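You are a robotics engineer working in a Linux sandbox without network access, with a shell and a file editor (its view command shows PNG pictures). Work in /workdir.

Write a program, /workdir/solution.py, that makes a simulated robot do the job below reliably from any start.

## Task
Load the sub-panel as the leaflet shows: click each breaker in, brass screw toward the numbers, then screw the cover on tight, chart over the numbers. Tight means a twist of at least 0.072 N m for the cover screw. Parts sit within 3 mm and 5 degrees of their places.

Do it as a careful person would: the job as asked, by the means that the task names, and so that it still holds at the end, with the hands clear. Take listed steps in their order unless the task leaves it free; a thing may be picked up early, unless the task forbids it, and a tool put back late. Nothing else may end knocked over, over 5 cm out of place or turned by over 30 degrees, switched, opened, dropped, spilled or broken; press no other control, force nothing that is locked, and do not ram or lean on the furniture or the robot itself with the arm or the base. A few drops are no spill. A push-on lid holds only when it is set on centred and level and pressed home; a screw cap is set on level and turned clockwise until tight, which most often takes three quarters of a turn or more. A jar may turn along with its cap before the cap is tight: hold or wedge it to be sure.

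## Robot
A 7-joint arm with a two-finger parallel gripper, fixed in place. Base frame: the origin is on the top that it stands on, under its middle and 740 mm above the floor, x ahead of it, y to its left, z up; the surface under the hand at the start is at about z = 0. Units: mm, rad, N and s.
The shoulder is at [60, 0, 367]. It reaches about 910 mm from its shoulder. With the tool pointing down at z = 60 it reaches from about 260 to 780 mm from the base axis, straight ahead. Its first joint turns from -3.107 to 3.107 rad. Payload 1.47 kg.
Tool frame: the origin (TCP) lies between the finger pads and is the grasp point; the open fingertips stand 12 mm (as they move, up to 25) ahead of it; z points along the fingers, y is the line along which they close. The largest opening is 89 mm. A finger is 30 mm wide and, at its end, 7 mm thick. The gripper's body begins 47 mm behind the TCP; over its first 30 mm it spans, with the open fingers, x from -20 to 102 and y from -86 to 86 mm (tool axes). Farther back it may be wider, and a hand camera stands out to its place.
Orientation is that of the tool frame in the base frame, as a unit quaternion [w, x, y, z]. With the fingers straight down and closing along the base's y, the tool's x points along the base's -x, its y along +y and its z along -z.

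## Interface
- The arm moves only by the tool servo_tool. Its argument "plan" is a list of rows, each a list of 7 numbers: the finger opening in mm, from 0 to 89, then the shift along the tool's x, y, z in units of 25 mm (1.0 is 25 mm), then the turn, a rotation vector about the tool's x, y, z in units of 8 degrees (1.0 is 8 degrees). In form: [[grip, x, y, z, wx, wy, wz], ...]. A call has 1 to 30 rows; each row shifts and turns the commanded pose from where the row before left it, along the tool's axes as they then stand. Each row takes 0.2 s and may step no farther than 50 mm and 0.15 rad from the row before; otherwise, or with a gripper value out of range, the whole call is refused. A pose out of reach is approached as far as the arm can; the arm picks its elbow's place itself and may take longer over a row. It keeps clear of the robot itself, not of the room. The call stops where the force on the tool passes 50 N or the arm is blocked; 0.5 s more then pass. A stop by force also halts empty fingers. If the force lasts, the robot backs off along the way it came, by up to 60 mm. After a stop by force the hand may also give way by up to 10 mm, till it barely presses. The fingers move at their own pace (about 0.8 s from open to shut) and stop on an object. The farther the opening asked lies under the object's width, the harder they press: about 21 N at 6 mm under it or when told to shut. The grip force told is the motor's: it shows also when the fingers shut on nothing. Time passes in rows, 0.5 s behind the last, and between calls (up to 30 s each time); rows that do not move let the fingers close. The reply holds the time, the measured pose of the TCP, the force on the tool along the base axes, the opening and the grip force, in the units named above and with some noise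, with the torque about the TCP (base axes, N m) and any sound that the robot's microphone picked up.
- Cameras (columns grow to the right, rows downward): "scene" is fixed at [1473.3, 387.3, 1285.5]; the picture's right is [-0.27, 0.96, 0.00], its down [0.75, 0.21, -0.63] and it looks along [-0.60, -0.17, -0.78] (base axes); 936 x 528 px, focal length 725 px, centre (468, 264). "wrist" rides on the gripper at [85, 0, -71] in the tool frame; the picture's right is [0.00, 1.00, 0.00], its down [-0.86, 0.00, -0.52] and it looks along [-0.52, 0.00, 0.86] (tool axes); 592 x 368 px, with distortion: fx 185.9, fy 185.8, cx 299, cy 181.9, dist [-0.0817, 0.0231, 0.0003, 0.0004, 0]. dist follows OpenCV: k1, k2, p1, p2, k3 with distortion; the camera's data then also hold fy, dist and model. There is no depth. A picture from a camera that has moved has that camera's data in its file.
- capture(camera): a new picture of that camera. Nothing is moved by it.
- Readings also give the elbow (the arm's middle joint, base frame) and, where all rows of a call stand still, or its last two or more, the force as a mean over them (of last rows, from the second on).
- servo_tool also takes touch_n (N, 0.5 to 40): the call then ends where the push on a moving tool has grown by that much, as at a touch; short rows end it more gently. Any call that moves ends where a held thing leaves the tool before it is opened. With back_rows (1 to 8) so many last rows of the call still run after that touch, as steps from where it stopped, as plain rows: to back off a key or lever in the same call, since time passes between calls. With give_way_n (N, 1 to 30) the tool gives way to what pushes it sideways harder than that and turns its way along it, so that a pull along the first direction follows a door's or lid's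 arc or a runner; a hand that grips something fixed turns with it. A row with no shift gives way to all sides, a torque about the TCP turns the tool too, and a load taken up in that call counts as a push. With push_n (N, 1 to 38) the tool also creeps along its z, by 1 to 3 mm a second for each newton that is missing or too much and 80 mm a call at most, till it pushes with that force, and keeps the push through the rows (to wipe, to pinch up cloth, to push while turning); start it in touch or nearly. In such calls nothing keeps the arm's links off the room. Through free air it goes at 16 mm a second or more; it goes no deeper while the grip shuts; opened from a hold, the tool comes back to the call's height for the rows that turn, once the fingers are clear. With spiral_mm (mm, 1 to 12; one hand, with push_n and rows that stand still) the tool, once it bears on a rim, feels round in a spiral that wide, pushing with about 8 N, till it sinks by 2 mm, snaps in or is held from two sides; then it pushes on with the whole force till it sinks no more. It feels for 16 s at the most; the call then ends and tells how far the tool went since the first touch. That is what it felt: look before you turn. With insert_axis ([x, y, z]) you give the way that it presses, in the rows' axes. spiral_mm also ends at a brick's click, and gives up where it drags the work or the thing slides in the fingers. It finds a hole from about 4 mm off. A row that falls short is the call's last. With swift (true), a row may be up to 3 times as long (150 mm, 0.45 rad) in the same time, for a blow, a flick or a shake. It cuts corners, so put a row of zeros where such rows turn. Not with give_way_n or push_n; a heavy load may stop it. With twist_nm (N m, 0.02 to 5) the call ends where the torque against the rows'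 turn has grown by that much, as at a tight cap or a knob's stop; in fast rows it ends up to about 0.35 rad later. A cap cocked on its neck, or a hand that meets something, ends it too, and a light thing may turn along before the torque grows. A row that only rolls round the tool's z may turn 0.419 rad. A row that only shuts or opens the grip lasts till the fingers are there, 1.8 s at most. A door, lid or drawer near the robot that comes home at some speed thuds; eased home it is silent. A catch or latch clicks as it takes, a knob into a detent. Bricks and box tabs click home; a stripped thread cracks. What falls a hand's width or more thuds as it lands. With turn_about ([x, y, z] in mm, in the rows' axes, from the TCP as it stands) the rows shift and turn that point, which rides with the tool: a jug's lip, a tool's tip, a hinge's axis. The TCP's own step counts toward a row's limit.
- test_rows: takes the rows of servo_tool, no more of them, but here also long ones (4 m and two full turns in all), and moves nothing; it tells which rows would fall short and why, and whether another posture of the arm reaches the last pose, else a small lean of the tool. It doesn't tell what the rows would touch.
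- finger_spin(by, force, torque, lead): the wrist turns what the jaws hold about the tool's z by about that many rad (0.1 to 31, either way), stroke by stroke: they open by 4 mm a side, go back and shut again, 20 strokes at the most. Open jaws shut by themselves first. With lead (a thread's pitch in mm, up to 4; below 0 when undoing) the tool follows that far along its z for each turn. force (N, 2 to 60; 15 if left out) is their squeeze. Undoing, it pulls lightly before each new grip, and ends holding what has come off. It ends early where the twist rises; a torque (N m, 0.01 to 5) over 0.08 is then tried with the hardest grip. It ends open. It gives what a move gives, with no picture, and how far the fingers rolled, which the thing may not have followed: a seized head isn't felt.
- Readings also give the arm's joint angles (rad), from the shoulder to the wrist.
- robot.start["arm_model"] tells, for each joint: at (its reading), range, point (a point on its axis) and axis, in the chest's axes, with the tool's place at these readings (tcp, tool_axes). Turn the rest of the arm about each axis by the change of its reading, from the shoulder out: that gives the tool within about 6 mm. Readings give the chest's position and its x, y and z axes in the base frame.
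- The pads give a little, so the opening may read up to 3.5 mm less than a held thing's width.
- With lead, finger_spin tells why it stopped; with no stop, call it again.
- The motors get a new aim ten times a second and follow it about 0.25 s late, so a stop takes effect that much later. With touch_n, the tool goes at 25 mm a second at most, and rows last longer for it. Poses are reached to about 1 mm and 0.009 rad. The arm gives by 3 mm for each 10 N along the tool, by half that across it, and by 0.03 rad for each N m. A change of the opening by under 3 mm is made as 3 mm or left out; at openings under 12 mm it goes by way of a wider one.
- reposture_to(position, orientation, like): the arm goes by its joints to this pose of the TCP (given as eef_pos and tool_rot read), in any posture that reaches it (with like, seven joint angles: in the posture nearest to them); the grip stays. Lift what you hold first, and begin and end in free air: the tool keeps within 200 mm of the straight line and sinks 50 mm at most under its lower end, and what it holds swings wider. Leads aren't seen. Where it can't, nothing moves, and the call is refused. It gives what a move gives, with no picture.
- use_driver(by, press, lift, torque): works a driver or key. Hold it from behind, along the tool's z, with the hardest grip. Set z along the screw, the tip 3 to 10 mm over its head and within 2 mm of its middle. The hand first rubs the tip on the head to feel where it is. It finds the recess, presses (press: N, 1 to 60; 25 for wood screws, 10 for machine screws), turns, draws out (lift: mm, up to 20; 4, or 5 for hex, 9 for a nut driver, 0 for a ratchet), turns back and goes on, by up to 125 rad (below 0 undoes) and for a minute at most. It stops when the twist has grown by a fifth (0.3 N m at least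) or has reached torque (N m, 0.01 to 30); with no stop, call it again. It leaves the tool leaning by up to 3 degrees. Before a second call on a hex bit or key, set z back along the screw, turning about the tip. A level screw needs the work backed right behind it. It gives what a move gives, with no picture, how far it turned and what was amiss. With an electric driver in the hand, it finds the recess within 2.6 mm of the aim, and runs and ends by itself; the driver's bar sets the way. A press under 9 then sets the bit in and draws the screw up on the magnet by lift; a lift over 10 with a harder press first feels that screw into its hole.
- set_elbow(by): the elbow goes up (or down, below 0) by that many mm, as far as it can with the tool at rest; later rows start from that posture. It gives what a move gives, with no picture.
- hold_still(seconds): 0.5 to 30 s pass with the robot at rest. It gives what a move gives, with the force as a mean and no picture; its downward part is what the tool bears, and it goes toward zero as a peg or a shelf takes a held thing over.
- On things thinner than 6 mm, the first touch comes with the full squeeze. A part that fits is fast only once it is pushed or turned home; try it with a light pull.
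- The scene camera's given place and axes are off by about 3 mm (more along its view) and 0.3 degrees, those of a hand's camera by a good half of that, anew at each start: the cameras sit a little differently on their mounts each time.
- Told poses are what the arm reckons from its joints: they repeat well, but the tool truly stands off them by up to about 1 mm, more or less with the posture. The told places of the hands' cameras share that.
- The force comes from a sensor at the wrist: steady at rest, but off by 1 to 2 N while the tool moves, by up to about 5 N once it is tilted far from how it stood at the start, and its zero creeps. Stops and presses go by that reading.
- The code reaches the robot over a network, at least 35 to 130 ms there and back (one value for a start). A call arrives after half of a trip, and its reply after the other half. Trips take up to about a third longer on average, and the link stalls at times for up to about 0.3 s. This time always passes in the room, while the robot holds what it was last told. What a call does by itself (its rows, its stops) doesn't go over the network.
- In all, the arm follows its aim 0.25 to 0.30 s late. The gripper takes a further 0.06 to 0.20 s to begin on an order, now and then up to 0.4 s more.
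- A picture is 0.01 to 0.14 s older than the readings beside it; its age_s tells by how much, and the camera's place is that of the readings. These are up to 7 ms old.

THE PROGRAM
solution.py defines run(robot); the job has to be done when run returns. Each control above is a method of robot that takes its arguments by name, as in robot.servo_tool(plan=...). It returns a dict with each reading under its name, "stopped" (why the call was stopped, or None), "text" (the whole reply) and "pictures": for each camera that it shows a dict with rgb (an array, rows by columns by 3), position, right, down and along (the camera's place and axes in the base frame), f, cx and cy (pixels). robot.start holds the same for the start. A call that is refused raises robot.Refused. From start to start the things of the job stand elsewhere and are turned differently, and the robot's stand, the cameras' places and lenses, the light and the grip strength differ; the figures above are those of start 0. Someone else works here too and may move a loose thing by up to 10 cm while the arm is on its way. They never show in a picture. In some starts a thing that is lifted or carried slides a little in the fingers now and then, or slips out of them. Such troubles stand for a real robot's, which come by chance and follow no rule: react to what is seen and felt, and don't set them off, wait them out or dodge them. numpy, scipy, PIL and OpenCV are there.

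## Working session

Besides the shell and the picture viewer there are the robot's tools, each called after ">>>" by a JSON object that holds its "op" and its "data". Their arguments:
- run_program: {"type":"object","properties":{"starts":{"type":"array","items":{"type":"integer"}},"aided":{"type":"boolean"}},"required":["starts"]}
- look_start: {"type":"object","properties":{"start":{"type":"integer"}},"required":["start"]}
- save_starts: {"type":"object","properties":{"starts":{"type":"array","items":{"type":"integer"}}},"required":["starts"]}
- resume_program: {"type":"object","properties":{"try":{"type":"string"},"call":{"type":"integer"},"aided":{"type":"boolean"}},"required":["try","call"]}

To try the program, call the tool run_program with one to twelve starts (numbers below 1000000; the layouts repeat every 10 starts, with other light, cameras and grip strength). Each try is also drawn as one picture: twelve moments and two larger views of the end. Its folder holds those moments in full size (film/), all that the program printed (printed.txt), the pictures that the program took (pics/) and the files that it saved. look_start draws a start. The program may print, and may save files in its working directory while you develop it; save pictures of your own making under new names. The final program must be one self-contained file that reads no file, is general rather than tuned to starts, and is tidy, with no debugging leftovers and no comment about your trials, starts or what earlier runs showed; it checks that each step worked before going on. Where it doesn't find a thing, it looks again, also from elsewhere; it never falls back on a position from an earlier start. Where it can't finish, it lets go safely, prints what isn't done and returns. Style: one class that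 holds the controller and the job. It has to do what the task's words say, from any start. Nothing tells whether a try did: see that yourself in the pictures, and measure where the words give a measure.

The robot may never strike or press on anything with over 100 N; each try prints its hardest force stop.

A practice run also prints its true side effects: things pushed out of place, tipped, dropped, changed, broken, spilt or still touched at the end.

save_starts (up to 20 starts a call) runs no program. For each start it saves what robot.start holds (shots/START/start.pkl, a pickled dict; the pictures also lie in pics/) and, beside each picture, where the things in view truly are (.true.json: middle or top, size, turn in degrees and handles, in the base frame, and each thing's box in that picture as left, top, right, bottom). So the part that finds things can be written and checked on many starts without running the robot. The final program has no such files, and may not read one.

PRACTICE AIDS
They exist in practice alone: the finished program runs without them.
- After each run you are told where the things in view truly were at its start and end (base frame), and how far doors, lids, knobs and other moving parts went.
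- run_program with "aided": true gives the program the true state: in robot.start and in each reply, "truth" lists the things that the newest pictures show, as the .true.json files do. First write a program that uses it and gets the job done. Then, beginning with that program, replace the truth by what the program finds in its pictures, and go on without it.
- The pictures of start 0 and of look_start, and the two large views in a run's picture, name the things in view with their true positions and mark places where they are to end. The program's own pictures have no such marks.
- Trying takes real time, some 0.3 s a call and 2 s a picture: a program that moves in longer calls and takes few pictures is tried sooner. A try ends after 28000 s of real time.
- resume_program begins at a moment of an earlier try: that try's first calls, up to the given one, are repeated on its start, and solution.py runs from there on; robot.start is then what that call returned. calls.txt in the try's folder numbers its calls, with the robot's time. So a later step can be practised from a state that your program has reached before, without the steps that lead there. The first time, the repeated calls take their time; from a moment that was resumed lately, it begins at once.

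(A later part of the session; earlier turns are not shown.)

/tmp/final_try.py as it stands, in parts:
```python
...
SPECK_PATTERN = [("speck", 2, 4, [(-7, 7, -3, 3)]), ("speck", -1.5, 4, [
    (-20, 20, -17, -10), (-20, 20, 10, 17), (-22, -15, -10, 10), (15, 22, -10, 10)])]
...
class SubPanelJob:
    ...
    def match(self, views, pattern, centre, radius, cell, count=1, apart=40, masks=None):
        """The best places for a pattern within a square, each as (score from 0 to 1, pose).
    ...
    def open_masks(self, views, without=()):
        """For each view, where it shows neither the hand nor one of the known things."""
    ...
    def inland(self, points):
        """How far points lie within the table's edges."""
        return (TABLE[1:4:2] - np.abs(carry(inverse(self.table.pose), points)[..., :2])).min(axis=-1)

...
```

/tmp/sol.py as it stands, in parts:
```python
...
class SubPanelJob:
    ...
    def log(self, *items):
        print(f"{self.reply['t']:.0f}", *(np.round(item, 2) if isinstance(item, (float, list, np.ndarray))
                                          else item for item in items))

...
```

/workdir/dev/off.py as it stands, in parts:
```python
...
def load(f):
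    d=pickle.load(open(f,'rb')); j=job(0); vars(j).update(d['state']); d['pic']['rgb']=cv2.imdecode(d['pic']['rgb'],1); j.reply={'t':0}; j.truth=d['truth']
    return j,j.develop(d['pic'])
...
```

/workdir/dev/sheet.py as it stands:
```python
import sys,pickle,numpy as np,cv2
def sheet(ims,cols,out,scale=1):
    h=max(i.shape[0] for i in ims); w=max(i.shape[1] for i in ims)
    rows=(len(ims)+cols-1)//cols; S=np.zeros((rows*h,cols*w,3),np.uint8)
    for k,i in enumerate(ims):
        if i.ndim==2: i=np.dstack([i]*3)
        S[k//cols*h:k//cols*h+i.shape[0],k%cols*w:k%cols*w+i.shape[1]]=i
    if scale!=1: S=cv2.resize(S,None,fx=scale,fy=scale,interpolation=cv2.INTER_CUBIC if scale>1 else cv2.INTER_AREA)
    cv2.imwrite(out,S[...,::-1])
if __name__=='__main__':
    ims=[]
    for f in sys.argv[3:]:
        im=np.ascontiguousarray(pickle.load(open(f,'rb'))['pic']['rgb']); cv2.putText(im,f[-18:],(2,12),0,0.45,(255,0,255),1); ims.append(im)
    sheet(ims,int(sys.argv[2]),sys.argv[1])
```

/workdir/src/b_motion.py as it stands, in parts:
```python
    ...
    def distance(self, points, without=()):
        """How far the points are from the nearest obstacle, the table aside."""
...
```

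```bash
cd /workdir; cat src/d_find.py; cat dev/pics.py dev/sh.py
```

```text
    # ------------------------------------------------------------------------- finding the things

    def open_masks(self, views, without=()):
        """For each view, where it shows neither the hand nor one of the known things."""
        masks = [view.free.copy() for view in views]
        for view, mask in zip(views, masks):
            for pose, boxes in self.obstacles(without):
                ends = carry(pose, corners(boxes))
                self.blot(view, np.linspace(ends[:, None], ends, 5).reshape(-1, 3), mask)
        return masks

    def shown(self, views, hue, points, without=()):
        """The mean of a hue where the views show the points; with no hue, the share that they show."""
        values = []
        for view in views:
            pixels = self.project(view, points)
            seen = sample(view.free, pixels) > 0.99
            for screen in self.obstacles(without):
                seen &= ~hidden(self.eye(view), points, *screen)
            values += (sample(view.hues[hue], pixels)[seen] if hue else seen).tolist()
        return sum(values) / max(len(values), 1)

    def fit_breaker(self, views, breaker, play=ON_TABLE, frame=None, reach=6):
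        """Fits a breaker and tells which end has the brass screw; gives how well it agrees."""
        parts = [("black", BREAKER[0]), (breaker.colour, BREAKER[1])]
        agreement = self.fit(views, breaker, parts, play, frame, reach)
        ends = [breaker.pose, breaker.pose @ turn(Z * np.pi)]
        signs = []
        for end in ends:
            toggle = carry(end, list(product((-2, 2), (5, 7, 9), (72.5,))))
            brass = carry(end, list(product((-2, 0, 2), (-31, -29, -27), (47.5,))))
            signs.append(self.shown(views, "black", toggle, [breaker]) - self.shown(views, "black", brass, [breaker]))
        breaker.pose, breaker.sure = ends[int(np.argmax(signs))], abs(signs[0] - signs[1])
        head = carry(breaker.pose, list(product((-11, 0, 11), (-18, -9, 0, 9, 18), (50, 55, 60))))
        return agreement * ramp(self.shown(views, breaker.colour, head, [breaker]), 0.2, 0.5)

    def find_breakers(self, views):
        """Finds the loose breakers; tells whether all that are still needed are there."""
        self.breakers, guesses, wanted = [], [], ORDER[self.filled:]
        masks = self.open_masks(views)
        for colour, rest in product(sorted(set(wanted)), RESTS):
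            pattern = [(colour if hue == "head" else hue, *row) for hue, *row in BREAKER_PATTERNS[rest]]
            for score, pose in self.match(views, pattern, (400, 0), 480, 3, 8, 16, masks):
                guess = SimpleNamespace(pose=pose @ RESTS[rest], boxes=BREAKER, colour=colour, rest=rest)
                if score > 0.64:
                    guesses.append((score + self.fit_breaker(views, guess, reach=4), guess))
        for merit, guess in sorted(guesses, key=lambda pair: -pair[0]):
            core = carry(guess.pose, list(product((0,), (-15, 0, 15), (10, 30, 55))))
            known = [other.colour for other in self.breakers].count(guess.colour)
            doubted = any(np.linalg.norm(carry(guess.pose, 32 * Z) - place) < 12 for place in self.doubted)
            if merit > 1.3 and self.distance(core).min() > 3 and known < wanted.count(guess.colour) and not doubted:
                self.breakers.append(guess)
        return len(self.breakers) == len(wanted)

    def likeness(self, views, gains, pose):
        """The sum of the gains over the body, the head and the edges of a breaker in that pose."""
        points, total = carry(pose, BREAKER_CORNERS), 0.0
        for view, gain in zip(views, gains):
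            eye, canvas = self.eye(view), np.zeros(view.free.shape, np.uint8)
            pixels = np.int32(8 * self.project(view, points)).reshape(3, 8, 2)
            farthest = np.linalg.norm(points - eye, axis=1).reshape(3, 8).argmax(axis=1)
            for part in (0, 1, 2)[::1 if (eye - pose[:3, 3]) @ pose[:3, 2] > 46 else -1]:
                cv2.fillConvexPoly(canvas, cv2.convexHull(pixels[part]), 1 + part % 2, shift=3)
                cv2.polylines(canvas, pixels[part, NEAR_EDGES[farthest[part]]], False, 3, shift=3)
            x, y, width, height = cv2.boundingRect(canvas)
            total += np.choose(canvas[y:y + height, x:x + width], gain[:, y:y + height, x:x + width]).sum()
        return total

    def fit_stray(self, views, colour, place):
        """A list of the breaker in any pose, if one is found by trial round a place."""
        gains = []
        for view, mask in zip(views, self.open_masks(views)):
            level = cv2.GaussianBlur(np.log(view.rgb.mean(axis=2) + 0.035), (0, 0), 1.0)
            steep = ramp(np.hypot(*np.gradient(level)), 0.015, 0.06)
            gains.append(view.free * np.array([0 * steep, view.hues["black"] * (1 + 0.8 * mask) - 1 - 0.3 * steep,
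                                               3 * view.hues[colour] - 1.2, 3 * steep - 1.5]))
        core = list(product((-8, 8), (-33, 0, 33), (5, 23, 41))) + list(product((-8, 8), (-17, 17), (58,)))

        def tried(poses):
            points = carry(np.array(poses), core)
            sunk = ((self.distance(points) < 0.5) | (points[..., 2] < 0)).sum(axis=1)
            return [(self.likeness(views, gains, pose) - 25 * len(views) * count, pose)
                    for pose, count in zip(poses, sunk)]

        def best(rivals, count):
            return sorted(rivals, key=lambda rival: -rival[0])[:count]

        anchors = [(self.patch(views, hue, place, 45)[1], height) for hue, height in ((colour, 54), ("black", 23))]
        spins = Rotation.random(800, random_state=self.random).as_rotvec()
        family = [rival for point, height in anchors for rival in best(tried(
            [shift(point) @ turn(spin) @ shift(-height * Z) for spin in spins]), 24)]
        for size in np.geomspace(1, 0.08, 40):
            changes = self.random.normal(0, size, (10, 6)) * [4, 4, 12, 0.3, 0.3, 0.3]
            changes *= self.random.random(changes.shape) < 0.5
            family = best([best([rival] + tried([nudge(shift(carry(rival[1], 54 * Z)), change) @ rival[1]
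                                                 for change in changes]), 1)[0]
                           for rival in family], max(len(family) - 1, 3))
        self.log("stray", colour, [rival[0] for rival in family])
        stray = SimpleNamespace(pose=family[0][1], boxes=BREAKER, colour=colour, rest="askew")
        apart = (self.distance(carry(stray.pose, core)) > 0).mean() > 0.7
        return [stray] if family[0][0] > 200 * len(views) and apart else []

    def seated_heads(self):
        """The colour and the box of each head in the panel."""
        return list(zip(ORDER, self.panel.boxes[len(PANEL) + 1::3]))

    def patch(self, views, hue, centre, radius):
        """How plainly the views show a patch of that hue that belongs to no known thing, and where."""
        masks = self.open_masks(views, [] if hue == "black" else [self.panel])
        for (view, mask), (colour, head) in product(zip(views, masks), self.seated_heads()):
            if colour == hue:
                self.blot(view, carry(self.panel.pose, corners(np.add(head, [-4, 4] * 3))), mask)
        line, found = np.arange(-radius, radius + 1, 3.0), []
        for height in range(15, 100, 14):
            points = np.dstack([*np.meshgrid(line + centre[0], line + centre[1]), np.full((len(line),) * 2, height)])
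            shown, known = self.layer(views, masks, [hue], points)
            scores = cv2.blur(shown[..., 0] * known * (self.inland(points) > 15), (7, 7))
            found.append((scores.max(), points.reshape(-1, 3)[scores.argmax()]))
        return max(found, key=lambda pair: pair[0])

    def find_strays(self, views):
        """Finds breakers that have fallen askew, against others or into the panel, by head or body."""
        wanted = ORDER[self.filled:]
        for hue, colour in [(hue or colour, colour) for hue in (None, None, "black") for colour in sorted(set(wanted))]:
            if [other.colour for other in self.breakers].count(colour) == wanted.count(colour):
                continue
            score, place = self.patch(views, hue, (400, 0), 480)
            self.log("stray head", hue, score, place)
            if score < 0.25:
                continue
            unknown = SimpleNamespace(pose=shift(place * [1, 1, 0]), boxes=[(-45, 45, -45, 45, 0, 90)], colour=None)
            self.breakers.append(unknown)
            try:
                close = [self.look(place, 220, bearing(place - BASE) + side * DEG, [unknown], -10 * DEG)
                         for side in (-135, -45, 45, 135)]
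            finally:
                self.breakers.pop()
            self.breakers += self.fit_stray(close, colour, place)
        return len(self.breakers) == len(wanted)

    def fit_panel(self, views, play=ON_TABLE, **options):
        parts = PANEL_PARTS + [("copper", stab) for stab in STABS[self.filled:]]
        if self.filled == len(ORDER):
            parts += self.seated_heads()
        return self.fit(views, self.panel, parts, play, **options)

    def find_panel(self, views):
        slots = [("orange", 0.15, 17, [stab[:4]]) for stab in STABS[self.filled:]] + [
            (colour, 0.25, 80, [(x - 10, x + 10, -19, 19)]) for colour, x in zip(ORDER, SLOTS[:self.filled])]
        score, pose = self.match(views, PANEL_PATTERN + slots, (500, 0), 550, 5)[0]
        self.log("find panel", score)
        if score > 0.75:
            self.panel = SimpleNamespace(pose=pose, boxes=self.panel.boxes if self.panel else PANEL)
        return score > 0.75 and self.fit_panel(views, reach=4) > 0.4

    def find_leaflet(self, views):
        _, pose = self.match(views, LEAFLET_PATTERN, (450, 0), 550, 8)[0]
        self.leaflet = SimpleNamespace(pose=pose @ BOARD, boxes=LEAFLET)
        return self.fit(views, self.leaflet, [("white", (-210, 210, 0, 306, 0, 0))], ON_TABLE) > 0.35

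    def find_table(self, views):
        score, pose = self.match(views, TABLE_PATTERN, (450, 0), 450, 12)[0]
        pose = pose @ turn(Z * np.pi * (pose[:3, 0] @ (pose[:3, 3] - BASE) < 0))
        self.table = SimpleNamespace(pose=pose, boxes=[])
        self.fit(views, self.table, [("wood", TABLE)], ON_TABLE)
        self.log("table", score, self.table.pose[:2, 3], bearing(self.table.pose[:3, 0]) / DEG)
        side = np.sign(carry(inverse(pose), self.leaflet.pose[:3, 3])[1])
        self.walls = [(self.table.pose @ np.diag([1, side, 1, 1]), WALLS)] if score > 0.65 else []
        return score > 0.65

    def fit_cover(self, views, play=(20, 20, 5, 0.1, 0.1, 0.2), **options):
        window = [("wood", WINDOW)] if self.cover.pose[2, 3] < 40 else []
        return self.fit(views, self.cover, COVER_PARTS + window, play, **options)

    def find_cover(self, views):
        """Finds the cover on its tray or, failing that, where it has come to lie on the panel."""
        known, fits = self.cover, []
        for height in (18, 45, 76):
            pattern = [(hue, weight, height, shapes) for hue, weight, shapes in COVER_PATTERN]
            score, pose = self.match(views, pattern, (600, 50), 600, 5)[0]
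            self.cover = SimpleNamespace(pose=shift(height * Z) @ pose, boxes=COVER)
            agreement = max(self.fit_cover(views, reach=reach) for reach in (14, 8, 5))
            self.log("find cover", height, score, agreement, self.cover.pose[:3, 3], self.cover.pose[2, :2] / DEG)
            fits += [(agreement, self.cover)] if score > 0.65 and agreement > 0.45 else []
        self.cover = max(fits, key=lambda pair: pair[0])[1] if fits else known
        return bool(fits)

    def find_driver(self, views):
        score, pose = self.match(views, DRIVER_PATTERN, (500, 0), 500, 4)[0]
        if score > 0.75:
            self.driver = SimpleNamespace(pose=pose @ DRIVER_REST, boxes=DRIVER)
        return score > 0.75

    def look(self, target, distance, heading=None, without=(), lean=15 * DEG):
        """Takes a picture of a place from about that distance; at the usual lean, from right above."""
        options = np.array(list(product(np.arange(12) * 30 * DEG, np.array([-20, 0, 20, 40, 60]) * DEG,
                                        (1, 1.25, 1.6))))
        poses = np.array([downward(target, side, slant) @ shift(-EYE - GAZE * distance * far)
                          for side, slant, far in options])
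        costs = 2 * np.abs(options[:, 1] - lean) + 2 * options[:, 2] + self.jitter(len(poses))
        if heading is not None:
            costs += 3 * (1 - np.cos(options[:, 0] - heading))
        costs[self.hand_room(poses, self.grip, load=self.load) < 20] = np.inf
        costs[poses[:, 2, 3] < 50] = np.inf
        for screen in self.obstacles(without):
            costs += 3 * hidden(target + 5 * Z, carry(poses, EYE), *screen)
        self.travel_best(poses, costs)
        return self.snap()

    def overview(self, stations, height=340):
        """Pictures from stations round the robot, each (distance, bearing, lean)."""
        views = []
        for distance, side, lean in stations:
            poses = np.array([downward(BASE + carry(turn(Z * side * DEG), [distance, 0, height + rise]),
                                       side * DEG, lean * DEG) for rise in (0, 40, 80, 130)])
            blocked = self.hand_room(poses, 89) < 25
            try:
                self.travel_best(poses, np.where(blocked, np.inf, [0, 1, 2, 3]))
            except Unreachable:
                continue
            if self.grip < 89:
                self.set_grip(89)
            views.append(self.snap())
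        if not views:
            raise Unreachable("the hand has no way to where it can look over the table")
        return views

    def search(self, what, *finders):
        """Looks over the table, and again from elsewhere, till all finders have found their things."""
        views = []
        for stations in (NEAR_STATIONS + FAR_STATIONS, MORE_STATIONS):
            views += self.overview(stations)
            if all([finder(views) for finder in finders]):
                return views
        raise Setback(f"did not find {what}")

    def survey(self):
        """Finds everything, and measures on the panel how the camera sits on the hand."""
        self.move(shift(Z * max(370 - self.pose[2, 3], 0)) @ self.aim)
        views = self.search("the panel, its cover, the driver, the leaflet or the table's edges",
                            self.find_panel, self.find_leaflet, self.find_cover, self.find_driver, self.find_table)
        middle = carry(self.panel.pose, 30 * Z)
        outward = bearing(middle - BASE)
        close = [self.look(middle, distance, outward + side * DEG)
                 for side, distance in ((45, 260), (130, 190), (-130, 220), (-45, 170))]
        self.mount = np.eye(4)
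        if self.fit_panel(close, reach=6, calibrate=True) < 0.5:
            raise Setback("the panel does not show as expected")
        self.find_leaflet(views)
        self.find_cover(views)
        self.find_table(views)
        if not self.find_breakers(views):
            self.find_breakers(views + self.overview(MORE_STATIONS))

    def look_again(self):
        """After a setback, when things may lie elsewhere: finds them anew."""
        views = self.overview(NEAR_STATIONS + FAR_STATIONS)
        for thing, fitter, finder in ((self.panel, self.fit_panel, self.find_panel),
                                      (self.cover, self.fit_cover, self.find_cover)):
            before = thing.pose
            agreement = fitter(views, reach=3)
            self.log("again", agreement, (inverse(before) @ thing.pose)[:3, 3])
            if agreement < 0.6 or np.linalg.norm(thing.pose[:3, 3] - before[:3, 3]) < 2:
                thing.pose = before
            if agreement < 0.6:
                finder(views)
        self.find_driver(views)
        if not (self.find_breakers(views) or self.find_strays(views)):
            views += self.overview(MORE_STATIONS)
            if not self.find_breakers(views):
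                self.find_strays(views)
        self.doubted = []
        self.log("breakers", len(self.breakers), "of", len(ORDER) - self.filled)
import sys,cv2,os,numpy as np
from sheet import sheet
d=f'/workdir/runs/{sys.argv[1]}'; ims=[]
caps=[int(l.split()[0]) for l in open(d+'/calls.txt') if 'capture' in l]
fs=sorted((f for f in os.listdir(d+'/pics') if f.endswith('wrist.png')),key=lambda f:int(f.split('_')[0]))[1:]
for n in sys.argv[3:]:
    k=caps.index(int(n)) if int(n)>0 else int(n)
    im=np.ascontiguousarray(cv2.imread(d+'/pics/'+fs[k])[...,::-1]); cv2.putText(im,n,(2,12),0,0.45,(255,0,255),1); ims.append(im)
sheet(ims,int(sys.argv[2]),'/workdir/v/a.png',scale=min(2,1700/592/int(sys.argv[2])))
from off import *
import sys
fs=sys.argv[2:]; ims=[]
for f in fs:
    d=pickle.load(open(f,'rb')); im=np.ascontiguousarray(cv2.imdecode(d['pic']['rgb'],1)); cv2.putText(im,f[-9:-4],(2,12),0,0.45,(255,0,255),1); ims.append(im)
sheet(ims,int(sys.argv[1]),'/workdir/v/a.png',scale=min(2,1700/592/int(sys.argv[1])))
```

```bash
cd /workdir; sed -n '/def match/,/def fit(/p' src/c_sight.py; grep -n "SPECK_PATTERN\|SCREW_PATTERN\|_STATIONS =" -A4 src/a1_looks.py | head -60; grep -n "specks\|doubted\|shunned" src/*.py; awk '$1>=760 && $1<=803' runs/059_start144/log.txt | cut -c1-260; grep capture runs/059_start144/calls.txt | awk '$1>=770 && $1<=870 {printf "%s ", $1}'
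```

```text
    def match(self, views, pattern, centre, radius, cell, count=1, apart=40, masks=None):
        """The best places for a pattern within a square, each as (score from 0 to 1, pose).

        A pattern is a list of (hue, weight, height, rectangles); a weight below 0 forbids the hue.
        """
        span = max(np.hypot(*np.abs(np.reshape(shapes, (-1, 2, 2))).max(axis=(0, 2)))
                   for *_, shapes in pattern)
        size, edge = int((radius + span) / cell) + 1, int(span / cell) + 1
        line = np.arange(-size, size + 1) * cell
        ground = np.dstack([*np.meshgrid(line + centre[0], line + centre[1]), np.zeros((len(line),) * 2)])
        masks = [view.free for view in views] if masks is None else masks
        maps = {}
        for height in {row[2] for row in pattern}:
            names = list({row[0] for row in pattern if row[2] == height})
            shown, known = self.layer(views, masks, names, ground + Z * height)
            maps.update({(name, height): (shown[..., i] - 0.5) * known for i, name in enumerate(names)})
        across = np.arange(-edge, edge + 1) * cell
        headings = np.linspace(0, 2 * np.pi, int(3.5 * span / cell), endpoint=False)
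        best, choice = np.full((2 * (size - edge) + 1,) * 2, -1.0), 0
        total = sum(abs(row[1]) for row in pattern)
        for heading in headings:
            x = np.cos(heading) * across + np.sin(heading) * across[:, None]
            y = np.cos(heading) * across[:, None] - np.sin(heading) * across
            kernels = dict.fromkeys(maps, 0)
            for name, weight, height, shapes in pattern:
                area = sum(ramp(np.minimum(np.minimum(x - x0, x1 - x), np.minimum(y - y0, y1 - y)),
                                -cell / 2, cell / 2) for x0, x1, y0, y1 in shapes)
                kernels[name, height] = kernels[name, height] + area * (weight / total / area.sum())
            score = 0.5 + sum(cv2.matchTemplate(np.float32(maps[key]), np.float32(kernel), cv2.TM_CCORR)
                              for key, kernel in kernels.items())
            choice, best = np.where(score > best, heading, choice), np.maximum(best, score)
        ground, found = ground[edge:-edge, edge:-edge], []
        for _ in range(count):
            peak = np.unravel_index(best.argmax(), best.shape)
            found.append((float(best[peak]), flat(ground[peak], choice[peak])))
            best[np.linalg.norm(ground - ground[peak], axis=2) < apart] = 0
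        return found
45:SPECK_PATTERN = [("speck", 2, 4, [(-7, 7, -3, 3)]), ("speck", -1.5, 4, [
46-    (-20, 20, -17, -10), (-20, 20, 10, 17), (-22, -15, -10, 10), (15, 22, -10, 10)])]
47:SCREW_PATTERN = [
48-    ("speck", 1, 4, [(2, 15.5, -2.2, 2.2), (-2, 2, -2.2, 2.2)]),
49-    ("speck", 0.6, 4, [(-1.8, 1.8, -4.5, -2.5), (-1.8, 1.8, 2.5, 4.5)]),
50-    ("speck", -1, 4, [(5, 16, -6, -3.2), (5, 16, 3.2, 6)]),
51-    ("speck", -0.6, 4, [(-6, -3.2, -4, 4), (17, 20, -3, 3), (-2, 2, -9, -6), (-2, 2, 6, 9)])]
--
54:NEAR_STATIONS = [(400, -70, 8), (450, -38, 12), (450, -5, 12), (450, 30, 12)]
55:FAR_STATIONS = [(600, 28, 32), (600, -10, 32)]
56:LOW_STATIONS = [(340, -95, 5), (380, -60, 10), (380, -25, 10), (380, 10, 10), (380, 42, 10), (530, -35, 20),
57-                (530, 15, 20)]
58:MORE_STATIONS = [(560, -30, 20), (330, -90, 0), (330, -50, 0), (330, -15, 0), (330, 20, 0),
59-                 (520, 15, 15), (580, 45, 30)]
src/a3_class.py:39:        self.specks = []
src/a3_class.py:42:        self.shunned = []
src/a3_class.py:43:        self.doubted = []
src/d_find.py:51:            doubted = any(np.linalg.norm(carry(guess.pose, 32 * Z) - place) < 12 for place in self.doubted)
src/d_find.py:52:            if merit > 1.3 and self.distance(core).min() > 3 and known < wanted.count(guess.colour) and not doubted:
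src/d_find.py:273:        self.doubted = []
src/e_handle.py:10:        for pose in self.shunned:
src/e_handle.py:42:        self.shunned.append(pose)
src/e_handle.py:66:        self.shunned.pop()
src/f_breakers.py:38:                    self.doubted.append(place)
src/h_screws.py:21:        """Finds a screw among the specks on the table; where there is none, looks the table over."""
src/h_screws.py:27:                self.log("specks", np.array([[score, *pose[:2, 3]] for score, pose in found]).ravel())
src/h_screws.py:28:                self.specks = [pose[:3, 3] for score, pose in found if score > 0.68 and self.inland(pose[:3, 3]) > 5]
src/h_screws.py:29:            while self.specks:
src/h_screws.py:31:                    screw = self.see_screw(self.specks.pop(0))
src/h_screws.py:117:            self.specks.insert(0, screw.pose[:3, 3] * [1, 1, 0])
src/h_screws.py:121:                self.specks.pop(0)
src/h_screws.py:124:                self.specks[0] = self.free_screw(screw) * [1, 1, 0]
src/z_run.py:37:        self.shunned = []
760 t1170 screw 0.6 [267.  227.5] -61.18
763 t1173 screw 0.54 [243. 239.] 131.76
766 t1176 screw 0.51 [174. 240.] -171.76
769 t1178 screw 0.51 [165.5 237.5] 58.82
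793 t1206 specks [   0.85  -52.   -156.      0.85  126.    220.      0.84  266.    212.      0.84  234.    214.      0.84  192.    216.      0.83  168.    218.      0.82   20.   -110.      0.82   -2.   -110.  ]
799 t1218 screw 0.63 [146.5 212.5] 167.06
803 t1222 screw 0.73 [286. 212.] 37.65
773 776 779 782 785 789 793 799 803 808 812 815 818 826 829 836 840 843 846 851 854 857 860 863 866 
```

```bash
cd /workdir/dev; ./py pics.py 059_start144 3 776 779 782 785 799 803 826 829 1112; awk '$1>=700 && $1<=760' ../runs/059_start144/log.txt | cut -c1-260; cat ../src/a3_class.py; sed -n '/def hues/,/^def [a-z]*(/p' ../src/a2_image.py | head -80; sed -n '/def layer/,/def match/p' ../src/c_sight.py
```

```text
701 t1096 insert [ 0.53  0.76 -0.37] [-0.35  0.96  0.22  2.4  -1.04 -1.12 -0.28] 8.7
707 t1102 probe [-0.92  0.5  -0.16] 8.7
714 t1108 probe [-0.72  2.    0.04] 8.7
721 t1116 probe [-0.02 -1.4  -7.86] 8.7
739 t1139 head 8.8 -1.76
739 t1139 CHECKPOINT 739 stage 14
746 t1150 screw 0.63 [143.5 214.5] -77.65
750 t1154 screw 0.74 [286. 212.] 37.65
755 t1161 screw 0.73 [294.5 222. ] -117.65
760 t1170 screw 0.6 [267.  227.5] -61.18


class Setback(Exception):
    """A step did not work."""


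class Unreachable(Setback):
    """The arm has no way to a pose."""


class SubPanelJob:
    """The controller and the job."""

    def __init__(self, robot):
        self.robot = robot
        start = robot.start
        model = start["arm_model"]
        chest = shift(start["chest position"])
        chest[:3, :3] = np.transpose(start["chest axes"])
        tool = shift(model["tcp"])
        tool[:3, :3] = Rotation.from_matrix(np.transpose(model["tool_axes"])).as_matrix()
        self.home = SimpleNamespace(
            joints=np.array(model["at"]), points=carry(chest, model["point"]),
            axes=unit(np.array(model["axis"]) @ chest[:3, :3].T), tool=chest @ tool)
        self.limits = np.array(model["range"]) + [0.1, -0.1]
        self.limits[1, 0] = -0.4
        self.unsure = []
        self.note(start)
        self.aim = self.pose.copy()
        self.grip = float(start["opening"])
        self.held = None
        self.load = np.zeros((0, 4))
        self.mount = np.eye(4)
        self.whites = []
        self.panel = self.cover = self.leaflet = self.driver = self.table = None
        self.breakers = []
        self.walls = []
        self.filled = 0
        self.specks = []
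        self.driver_places = []
        self.tries = 0
        self.shunned = []
        self.doubted = []
        self.random = np.random.default_rng(0)
def hues(rgb):
    """For each colour that matters, how much each pixel of a balanced picture has it (0 to 1)."""
    logs = np.log(cv2.GaussianBlur(rgb, (0, 0), 0.7) + 0.035)
    first, second = logs[..., 0] - logs[..., 1], logs[..., 1] - logs[..., 2]
    warmth, level = first + second, logs.mean(axis=2)
    red, yellow = ramp(first - second, 0.25, 0.5), ramp(second - first, 0.25, 0.5)
    blue = ramp(-warmth, 0.3, 0.6)
    orange = ramp(first - 0.35 * second, 0.17, 0.25) * (1 - red)
    plain = 1 - ramp(np.abs(warmth), 0.2, 0.38)
    wood = ramp(warmth, 0.25, 0.42) * (1 - red) * (1 - yellow) * (1 - orange)
    around = cv2.GaussianBlur(np.dstack([warmth * wood, level * wood, wood]), (0, 0), 9) + 1e-6
    duller, darker = (around[..., i] / around[..., 2] - now for i, now in enumerate((warmth, level)))
    return {"red": red, "yellow": yellow, "blue": blue, "orange": orange, "plain": plain, "wood": wood,
            "black": plain * ramp(-level, 0.6, 1.0), "grey": plain * ramp(level, -1.2, -0.8),
            "white": plain * ramp(level, -0.55, -0.1),
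            "speck": ramp(np.hypot(2.4 * np.maximum(duller, 0), 1.3 * darker), 0.1, 0.7)}


def corners(boxes):
    def layer(self, views, masks, names, points):
        """Hues at the points as the views show them together, and how well each point is seen."""
        sums, total = np.zeros((*points.shape[:2], len(names)), np.float32), 1e-6
        for view, mask in zip(views, masks):
            pixels, rays = self.project(view, points), self.eye(view) - points
            squares = (rays ** 2).sum(axis=2)
            weight = sample(mask, pixels) * np.float32(rays[..., 2] ** 2 * 1e5 / squares ** 2)
            for i, name in enumerate(names):
                sums[..., i] += weight * sample(view.hues[name], pixels)
            total = total + weight
        return sums / total[..., None], ramp(total, 0, 0.05)

    def match(self, views, pattern, centre, radius, cell, count=1, apart=40, masks=None):
```

View /workdir/v/a.png

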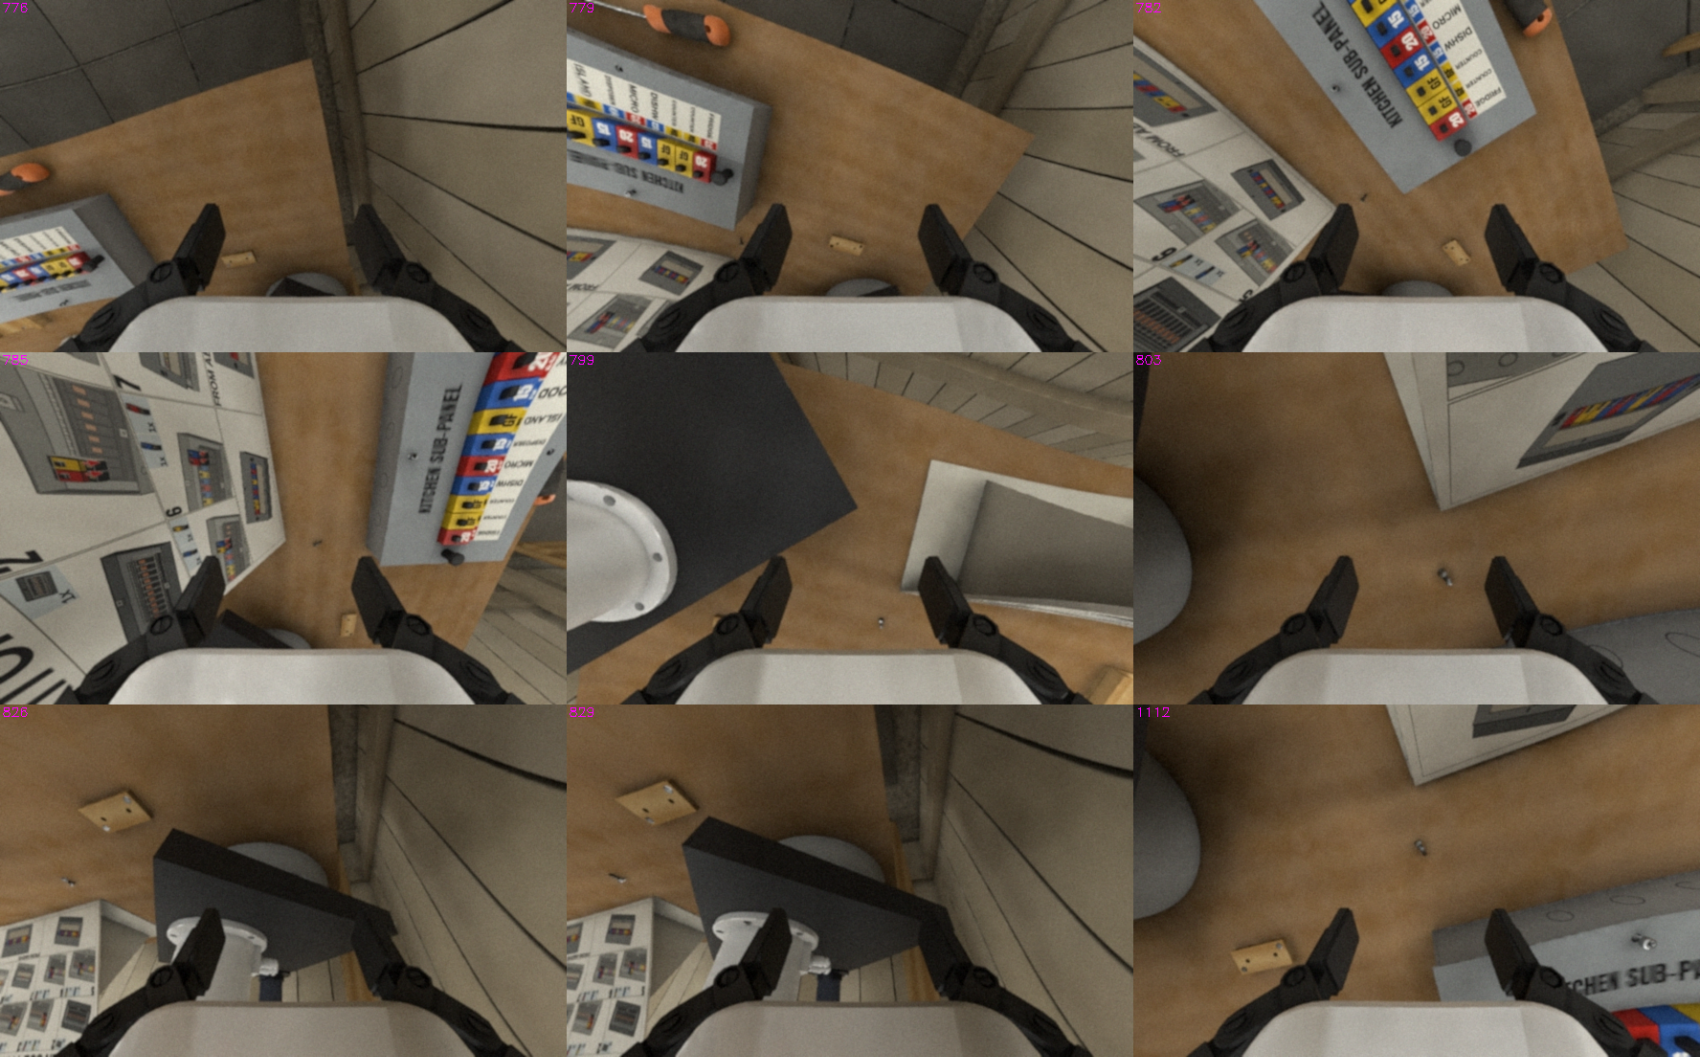

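```bash
cd /workdir/dev; cat off.py; cat build.py; cat py; ls ../runs/059_start144/v07*.pkl ../runs/059_start144/ck*
```

```text
import sys,pickle,glob,time,os
sys.path.insert(0,'/workdir/dev')
from build import source
open('/tmp/sol.py','w').write(source()); sys.path.insert(0,'/tmp')
from sol import *
from sheet import sheet
np.set_printoptions(precision=2,suppress=True,linewidth=200)
def job(s):
    st=pickle.load(open(f'/workdir/shots/{s%20}/start.pkl','rb'))
    return SubPanelJob(SimpleNamespace(start=st))
def view(j,f):
    d=pickle.load(open(f,'rb')); j.pose=d['pose']; j.opening=d['opening']; j.joints=d['q']; return j.develop(d['pic'])
def views(j,s,pat): return [view(j,f) for f in sorted(glob.glob(f'/workdir/runs/018_start{s}/{pat}.pkl'))]
def truth(s,n): return [t for t in pickle.load(open(f'/workdir/runs/018_start{s}/truth.pkl','rb')) if n in t['name']]
def yaw(p): return bearing(p[:3,0])/DEG
def wrap(a): return (a+180)%360-180
def show(v,sc=1):
    im=(np.clip(v.rgb*0.8,0,1)**0.8*255).astype(np.uint8)
    return cv2.resize(im,None,fx=sc,fy=sc,interpolation=cv2.INTER_CUBIC)
def draw(j,v,th,parts,sc=2,im=None):
    im=show(v,sc) if im is None else im
    l,f,n,w=j.edges(v,th.pose,parts,j.obstacles([th])+[(th.pose,th.boxes)],2.5)
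    p=j.project(v,carry(th.pose,l))
    for a,b,c in zip(p,f,w):
        ok=np.linalg.norm(a-b)<1 and c>.5
        cv2.circle(im,tuple(np.int32((a+.5)*sc*8-4)),8,(0,255,0) if ok else (255,0,255),-1,shift=3)
    return im
def load(f):
    d=pickle.load(open(f,'rb')); j=job(0); vars(j).update(d['state']); d['pic']['rgb']=cv2.imdecode(d['pic']['rgb'],1); j.reply={'t':0}; j.truth=d['truth']
    return j,j.develop(d['pic'])
def state(f):
    j=job(0); vars(j).update(pickle.load(open(f,'rb'))[1]); j.reply={'t':0}; return j
import glob,sys,base64
def source():
    s=open('/workdir/src/a_head.py').read(); i=s.index('\n\ndef unit')
    s=s[:i]+open('/workdir/src/a1_looks.py').read()+s[i:]
    for f in sorted(glob.glob('/workdir/src/*.py')):
        if not f.endswith(('a_head.py','a1_looks.py')):
            t=open(f).read(); s+=('\n' if f.endswith('b_motion.py') else '')+t
    return s
if __name__=='__main__':
    ck=[a for a in sys.argv[1:] if a.endswith('.pkl')]; extra=[a for a in sys.argv[1:] if a.endswith('.py')]
    st=base64.b64encode(open(ck[0],'rb').read()).decode() if ck else ''
    open('/workdir/solution.py','w').write(source()+open('/workdir/dev/wrap.py').read()+open('/workdir/dev/model.py').read()+f'STATE={st!r}\n'+''.join(open(f).read() for f in extra))
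#!/bin/bash
cd /workdir/dev; PYTHONPATH=/workdir/dev:$PYTHONPATH python3 "$@"
../runs/059_start144/ck_0.pkl
../runs/059_start144/ck_1148.pkl
../runs/059_start144/ck_1217.pkl
../runs/059_start144/ck_1291.pkl
../runs/059_start144/ck_132.pkl
../runs/059_start144/ck_1338.pkl
../runs/059_start144/ck_1360.pkl
../runs/059_start144/ck_1374.pkl
../runs/059_start144/ck_180.pkl
../runs/059_start144/ck_202.pkl
../runs/059_start144/ck_248.pkl
../runs/059_start144/ck_291.pkl
../runs/059_start144/ck_33.pkl
../runs/059_start144/ck_355.pkl
../runs/059_start144/ck_440.pkl
../runs/059_start144/ck_490.pkl
../runs/059_start144/ck_557.pkl
../runs/059_start144/ck_657.pkl
../runs/059_start144/ck_739.pkl
../runs/059_start144/ck_83.pkl
../runs/059_start144/v0746.pkl
../runs/059_start144/v0750.pkl
../runs/059_start144/v0755.pkl
../runs/059_start144/v0760.pkl
../runs/059_start144/v0763.pkl
../runs/059_start144/v0766.pkl
../runs/059_start144/v0769.pkl
../runs/059_start144/v0773.pkl
../runs/059_start144/v0776.pkl
../runs/059_start144/v0779.pkl
../runs/059_start144/v0782.pkl
../runs/059_start144/v0785.pkl
../runs/059_start144/v0789.pkl
../runs/059_start144/v0793.pkl
../runs/059_start144/v0799.pkl
```

```bash
cd /workdir/dev; cat > t40.py <<'EOF'
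from off import *
from multiprocessing import Pool
def one(d):
    L=[l.split() for l in open(d+'/log.txt')]
    sp=[int(l[0]) for l in L if len(l)>2 and l[2]=='specks']
    if not sp: return d+' none'
    n=sp[0]
    fs=[f for f in sorted(glob.glob(d+'/v*.pkl')) if n-32<int(f[-8:-4])<=n][-7:]
    vs=[]
    for f in fs:
        j,v=load(f); vs.append(v)
    # true screws: second look accepted
    real=[]
    for a,b in zip(L,L[1:]):
        if len(b)>3 and a[2]=='screw' and b[2]=='screw' and float(b[3])>=0.81 and float(a[3])>=0.72 and int(b[0])-int(a[0])<9:
            t=' '.join(b[4:]); real.append(np.array(t[t.index('[')+1:t.index(']')].split(),float))
    found=j.match(vs,SPECK_PATTERN,(380,0),480,2,30,22,j.open_masks(vs))
    out=[];k=0
    for s,p in found:
        p=p[:3,3]
        if s<0.68 or j.inland(p)<5: continue
        col=j.distance(p+np.outer([4,40,80],Z)).min()
        hit=any(np.linalg.norm(p[:2]-r)<14 for r in real)
        out.append(f"{'*' if hit else ''}{s:.2f}/{col:.0f}")
    return d[-12:]+' '+' '.join(out)
if __name__=='__main__':
    with Pool(6) as P:
        for r in P.imap(one,sorted(glob.glob('/workdir/runs/05[3489]_*'))): print(r)
EOF
./py t40.py
```

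```text
053_start110 *0.95/270 *0.93/30 0.84/0 0.83/0 0.80/0 0.80/1 0.79/0 0.79/0 0.79/0 0.78/0 0.78/0 0.77/98 0.76/3 0.75/0 0.75/3 0.75/29 0.75/3 0.74/3 0.74/3
053_start111 *0.94/166 *0.91/54 0.84/0 0.84/1 0.83/0 0.81/0 0.80/0 0.80/0 0.79/0 0.79/0 0.77/0 0.76/3 0.75/28 0.74/4 0.73/3 0.73/4 0.73/0 0.73/3
053_start112 *0.94/192 *0.89/74 0.84/2 0.83/2 0.82/2 0.82/3 0.81/2 0.81/0 0.81/0 0.81/0 0.81/0 0.80/2 0.80/0 0.80/2 0.79/2 0.79/4 0.79/1 0.79/0 0.79/0 0.78/3 0.78/0 0.77/10 0.77/2 0.77/5
053_start113 *0.95/35 *0.93/215 0.83/2 0.82/0 0.81/0 0.81/0 0.80/3 0.80/2 0.79/0 0.79/3 0.79/2 0.79/2 0.78/0 0.78/2 0.78/0 0.78/2 0.77/0 0.77/2 0.77/0 0.77/2 0.77/0 0.76/3 0.76/3
053_start114 *0.93/185 *0.92/60 0.85/7 0.85/2 0.85/34 0.85/27 0.84/41 0.84/0 0.81/0 0.81/0 0.81/0 0.80/0 0.79/38 0.79/0 0.73/31
053_start115 *0.95/130 *0.95/75 0.81/0 0.81/0 0.79/1 0.79/0 0.78/0 0.77/2 0.77/1 0.77/2 0.77/2 0.76/2 0.75/2 0.75/2 0.75/2 0.75/2
053_start116 *0.95/175 *0.94/307 0.81/0 0.81/0 0.79/1 0.79/0 0.78/0 0.77/0 0.76/1 0.76/1 0.75/2 0.75/2 0.75/2 0.74/2
053_start117 *0.97/294 *0.94/39 0.81/0 0.81/0 0.79/0 0.78/0 0.77/0 0.76/2 0.74/2
053_start118 *0.94/78 *0.86/35 0.85/2 0.82/0 0.81/0 0.80/0 0.80/0 0.80/2 0.80/0 0.79/2 0.79/2 0.78/2 0.77/0 0.76/2 0.76/2 0.76/2 0.75/3 0.75/138
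053_start119 *0.95/139 *0.92/110 0.86/4 0.85/22 0.82/0 0.81/0 0.80/0 0.80/79 0.78/0 0.77/0 0.77/3 0.77/3 0.77/4 0.75/3 0.75/0 0.75/3 0.75/3 0.75/4 0.75/3
054_start120 *0.95/268 *0.94/28 0.86/0 0.84/0 0.81/0 0.81/0 0.81/0 0.80/0 0.80/0 0.79/0 0.79/0 0.78/0 0.76/2 0.74/3 0.74/3
054_start121 *0.93/164 *0.85/52 0.83/0 0.82/0 0.82/0 0.82/0 0.79/0 0.79/0 0.77/29 0.76/3 0.75/0 0.75/27 0.74/0 0.74/26
054_start122 *0.97/190 *0.95/72 0.84/4 0.84/3 0.83/2 0.83/2 0.82/3 0.82/0 0.81/0 0.81/0 0.81/2 0.79/0 0.78/2 0.77/0 0.77/1
054_start123 *0.94/215 *0.90/31 0.82/2 0.82/0 0.81/0 0.81/0 0.79/2 0.78/2 0.78/0 0.78/0 0.78/3 0.77/0 0.77/2 0.77/2 0.77/0 0.75/3 0.75/0
054_start124 *0.96/184 *0.92/62 0.86/6 0.85/2 0.85/52 0.85/32 0.85/29 0.84/0 0.82/0 0.82/0 0.82/0 0.80/0 0.75/2 0.74/2 0.74/3 0.74/0 0.73/32
054_start125 *0.94/74 *0.91/132 0.85/2 0.82/0 0.82/156 0.81/0 0.79/2 0.79/0 0.79/2 0.79/1 0.79/2 0.78/2 0.78/2 0.78/3 0.77/0 0.77/2 0.77/2 0.76/0 0.76/2 0.76/2 0.75/2
054_start126 *0.92/181 *0.89/307 0.81/152 0.81/0 0.80/0 0.79/0 0.78/0 0.76/2 0.76/1 0.75/0 0.75/0 0.74/1
054_start127 *0.96/322 *0.89/40 0.83/0 0.82/0 0.81/0 0.78/0 0.77/0 0.76/0 0.75/166 0.75/0
054_start128 *0.95/78 *0.94/34 0.81/0 0.81/0 0.80/2 0.79/2 0.79/1 0.79/2 0.79/0 0.79/1 0.79/0 0.79/0 0.78/0 0.78/2 0.78/2 0.77/1 0.77/2 0.77/2 0.76/2
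054_start129 *0.95/113 *0.93/141 0.80/0 0.80/0 0.79/0 0.78/0 0.78/0 0.77/0 0.73/154 0.73/2
058_start130 *0.95/270 *0.92/30 0.87/0 0.83/0 0.83/0 0.81/0 0.81/0 0.81/0 0.80/0 0.80/0 0.79/2 0.78/0 0.78/2 0.78/2 0.78/0 0.78/3 0.78/3 0.77/0 0.77/2 0.75/3
058_start131 *0.94/164 *0.90/52 0.84/0 0.83/0 0.83/0 0.82/0 0.81/1 0.80/0 0.79/0 0.78/0 0.77/0 0.76/39 0.76/0 0.74/3 0.73/0 0.73/4
058_start132 *0.96/70 *0.93/190 0.82/0 0.82/3 0.80/0 0.76/4 0.76/2 0.76/1 0.76/0 0.75/5 0.75/1 0.75/2
058_start133 *0.95/214 *0.92/32 0.82/0 0.81/0 0.81/2 0.79/2 0.79/0 0.78/2 0.78/0 0.78/2 0.77/2 0.77/0 0.76/0 0.75/0 0.75/2 0.75/146
058_start134 *0.95/184 *0.89/62 0.85/5 0.85/0 0.85/29 0.84/51 0.84/38 0.84/6 0.83/0 0.82/0 0.80/0 0.80/0 0.77/0 0.75/39 0.74/32 0.74/3
058_start135 *0.93/130 *0.91/82 0.84/1 0.82/2 0.82/0 0.81/0 0.79/2 0.79/0 0.79/1 0.78/1 0.78/0 0.78/0 0.77/0 0.77/2 0.76/2 0.76/2 0.75/2 0.75/2 0.75/2 0.74/2
058_start136 *0.93/308 *0.87/179 0.82/0 0.82/0 0.81/2 0.79/0 0.79/0 0.78/2 0.78/0 0.77/2 0.77/2 0.77/2 0.76/2 0.76/1 0.76/2 0.75/2 0.75/2 0.75/2
058_start137 *0.98/292 *0.92/39 0.82/0 0.81/0 0.81/2 0.81/0 0.80/0 0.80/2 0.79/3 0.79/2 0.78/0 0.78/2 0.78/3 0.78/2 0.77/2 0.77/2 0.76/0 0.76/0 0.76/3 0.76/2
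058_start138 *0.96/34 *0.89/82 0.82/0 0.79/1 0.79/0 0.78/0 0.78/2 0.78/2 0.77/0 0.77/2 0.76/2 0.76/2 0.76/0 0.76/2 0.76/3 0.75/136
058_start139 *0.93/140 *0.93/109 0.87/5 0.84/20 0.82/0 0.82/0 0.80/0 0.80/0 0.76/0 0.76/152 0.74/3 0.73/0 0.73/4
059_start140 *0.95/270 *0.89/27 0.87/0 0.84/0 0.82/0 0.82/3 0.82/0 0.80/1 0.80/0 0.79/0 0.79/3 0.79/2 0.79/3 0.79/0 0.79/3 0.78/2 0.78/3 0.78/3 0.76/3 0.75/3 0.75/3
059_start141 *0.92/52 *0.91/167 0.85/0 0.84/1 0.82/0 0.81/0 0.81/0 0.80/0 0.80/0 0.79/0 0.77/0 0.76/0 0.75/3 0.74/0 0.74/4 0.73/3 0.73/0
059_start142 *0.93/192 *0.91/74 0.84/2 0.82/2 0.82/0 0.81/0 0.81/2 0.81/2 0.81/0 0.81/0 0.81/1 0.80/0 0.79/1 0.79/2 0.79/2 0.79/1 0.78/0 0.78/2 0.78/1 0.76/2 0.76/1 0.76/1 0.74/6 0.74/0 0.74/0
059_start143 *0.94/214 *0.91/33 0.82/0 0.81/0 0.80/0 0.79/2 0.78/0 0.77/2 0.77/0 0.75/2
059_start144 *0.89/188 0.85/2 0.84/12 0.84/26 0.84/41 0.84/46 0.83/22 *0.82/62 0.82/0 0.82/0 0.80/0 0.78/0 0.77/29 0.77/0 0.76/1 0.76/4 0.76/4 0.76/26 0.76/4 0.75/4
059_start145 *0.95/74 *0.94/130 0.82/0 0.81/1 0.80/2 0.79/0 0.79/0 0.79/1 0.78/0 0.77/2 0.77/1 0.77/2 0.76/1 0.76/0 0.76/2 0.75/1 0.75/1
059_start146 *0.96/308 *0.91/163 0.82/0 0.81/0 0.79/0 0.76/0 0.75/0 0.75/0
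059_start147 *0.94/294 *0.89/40 0.82/0 0.81/0 0.81/0 0.79/0 0.78/0 0.77/1 0.77/166 0.75/2 0.75/0 0.74/0
059_start148 *0.92/78 *0.91/34 0.82/0 0.82/2 0.81/2 0.81/0 0.80/1 0.80/2 0.80/1 0.79/2 0.79/0 0.79/2 0.79/2 0.79/1 0.78/0 0.78/2 0.78/1 0.77/2 0.75/135
059_start149 *0.93/108 *0.92/141 0.86/3 0.85/24 0.82/0 0.81/0 0.81/0 0.80/0 0.80/0 0.80/0 0.77/3 0.76/0 0.74/4 0.74/3 0.74/4 0.73/0
```

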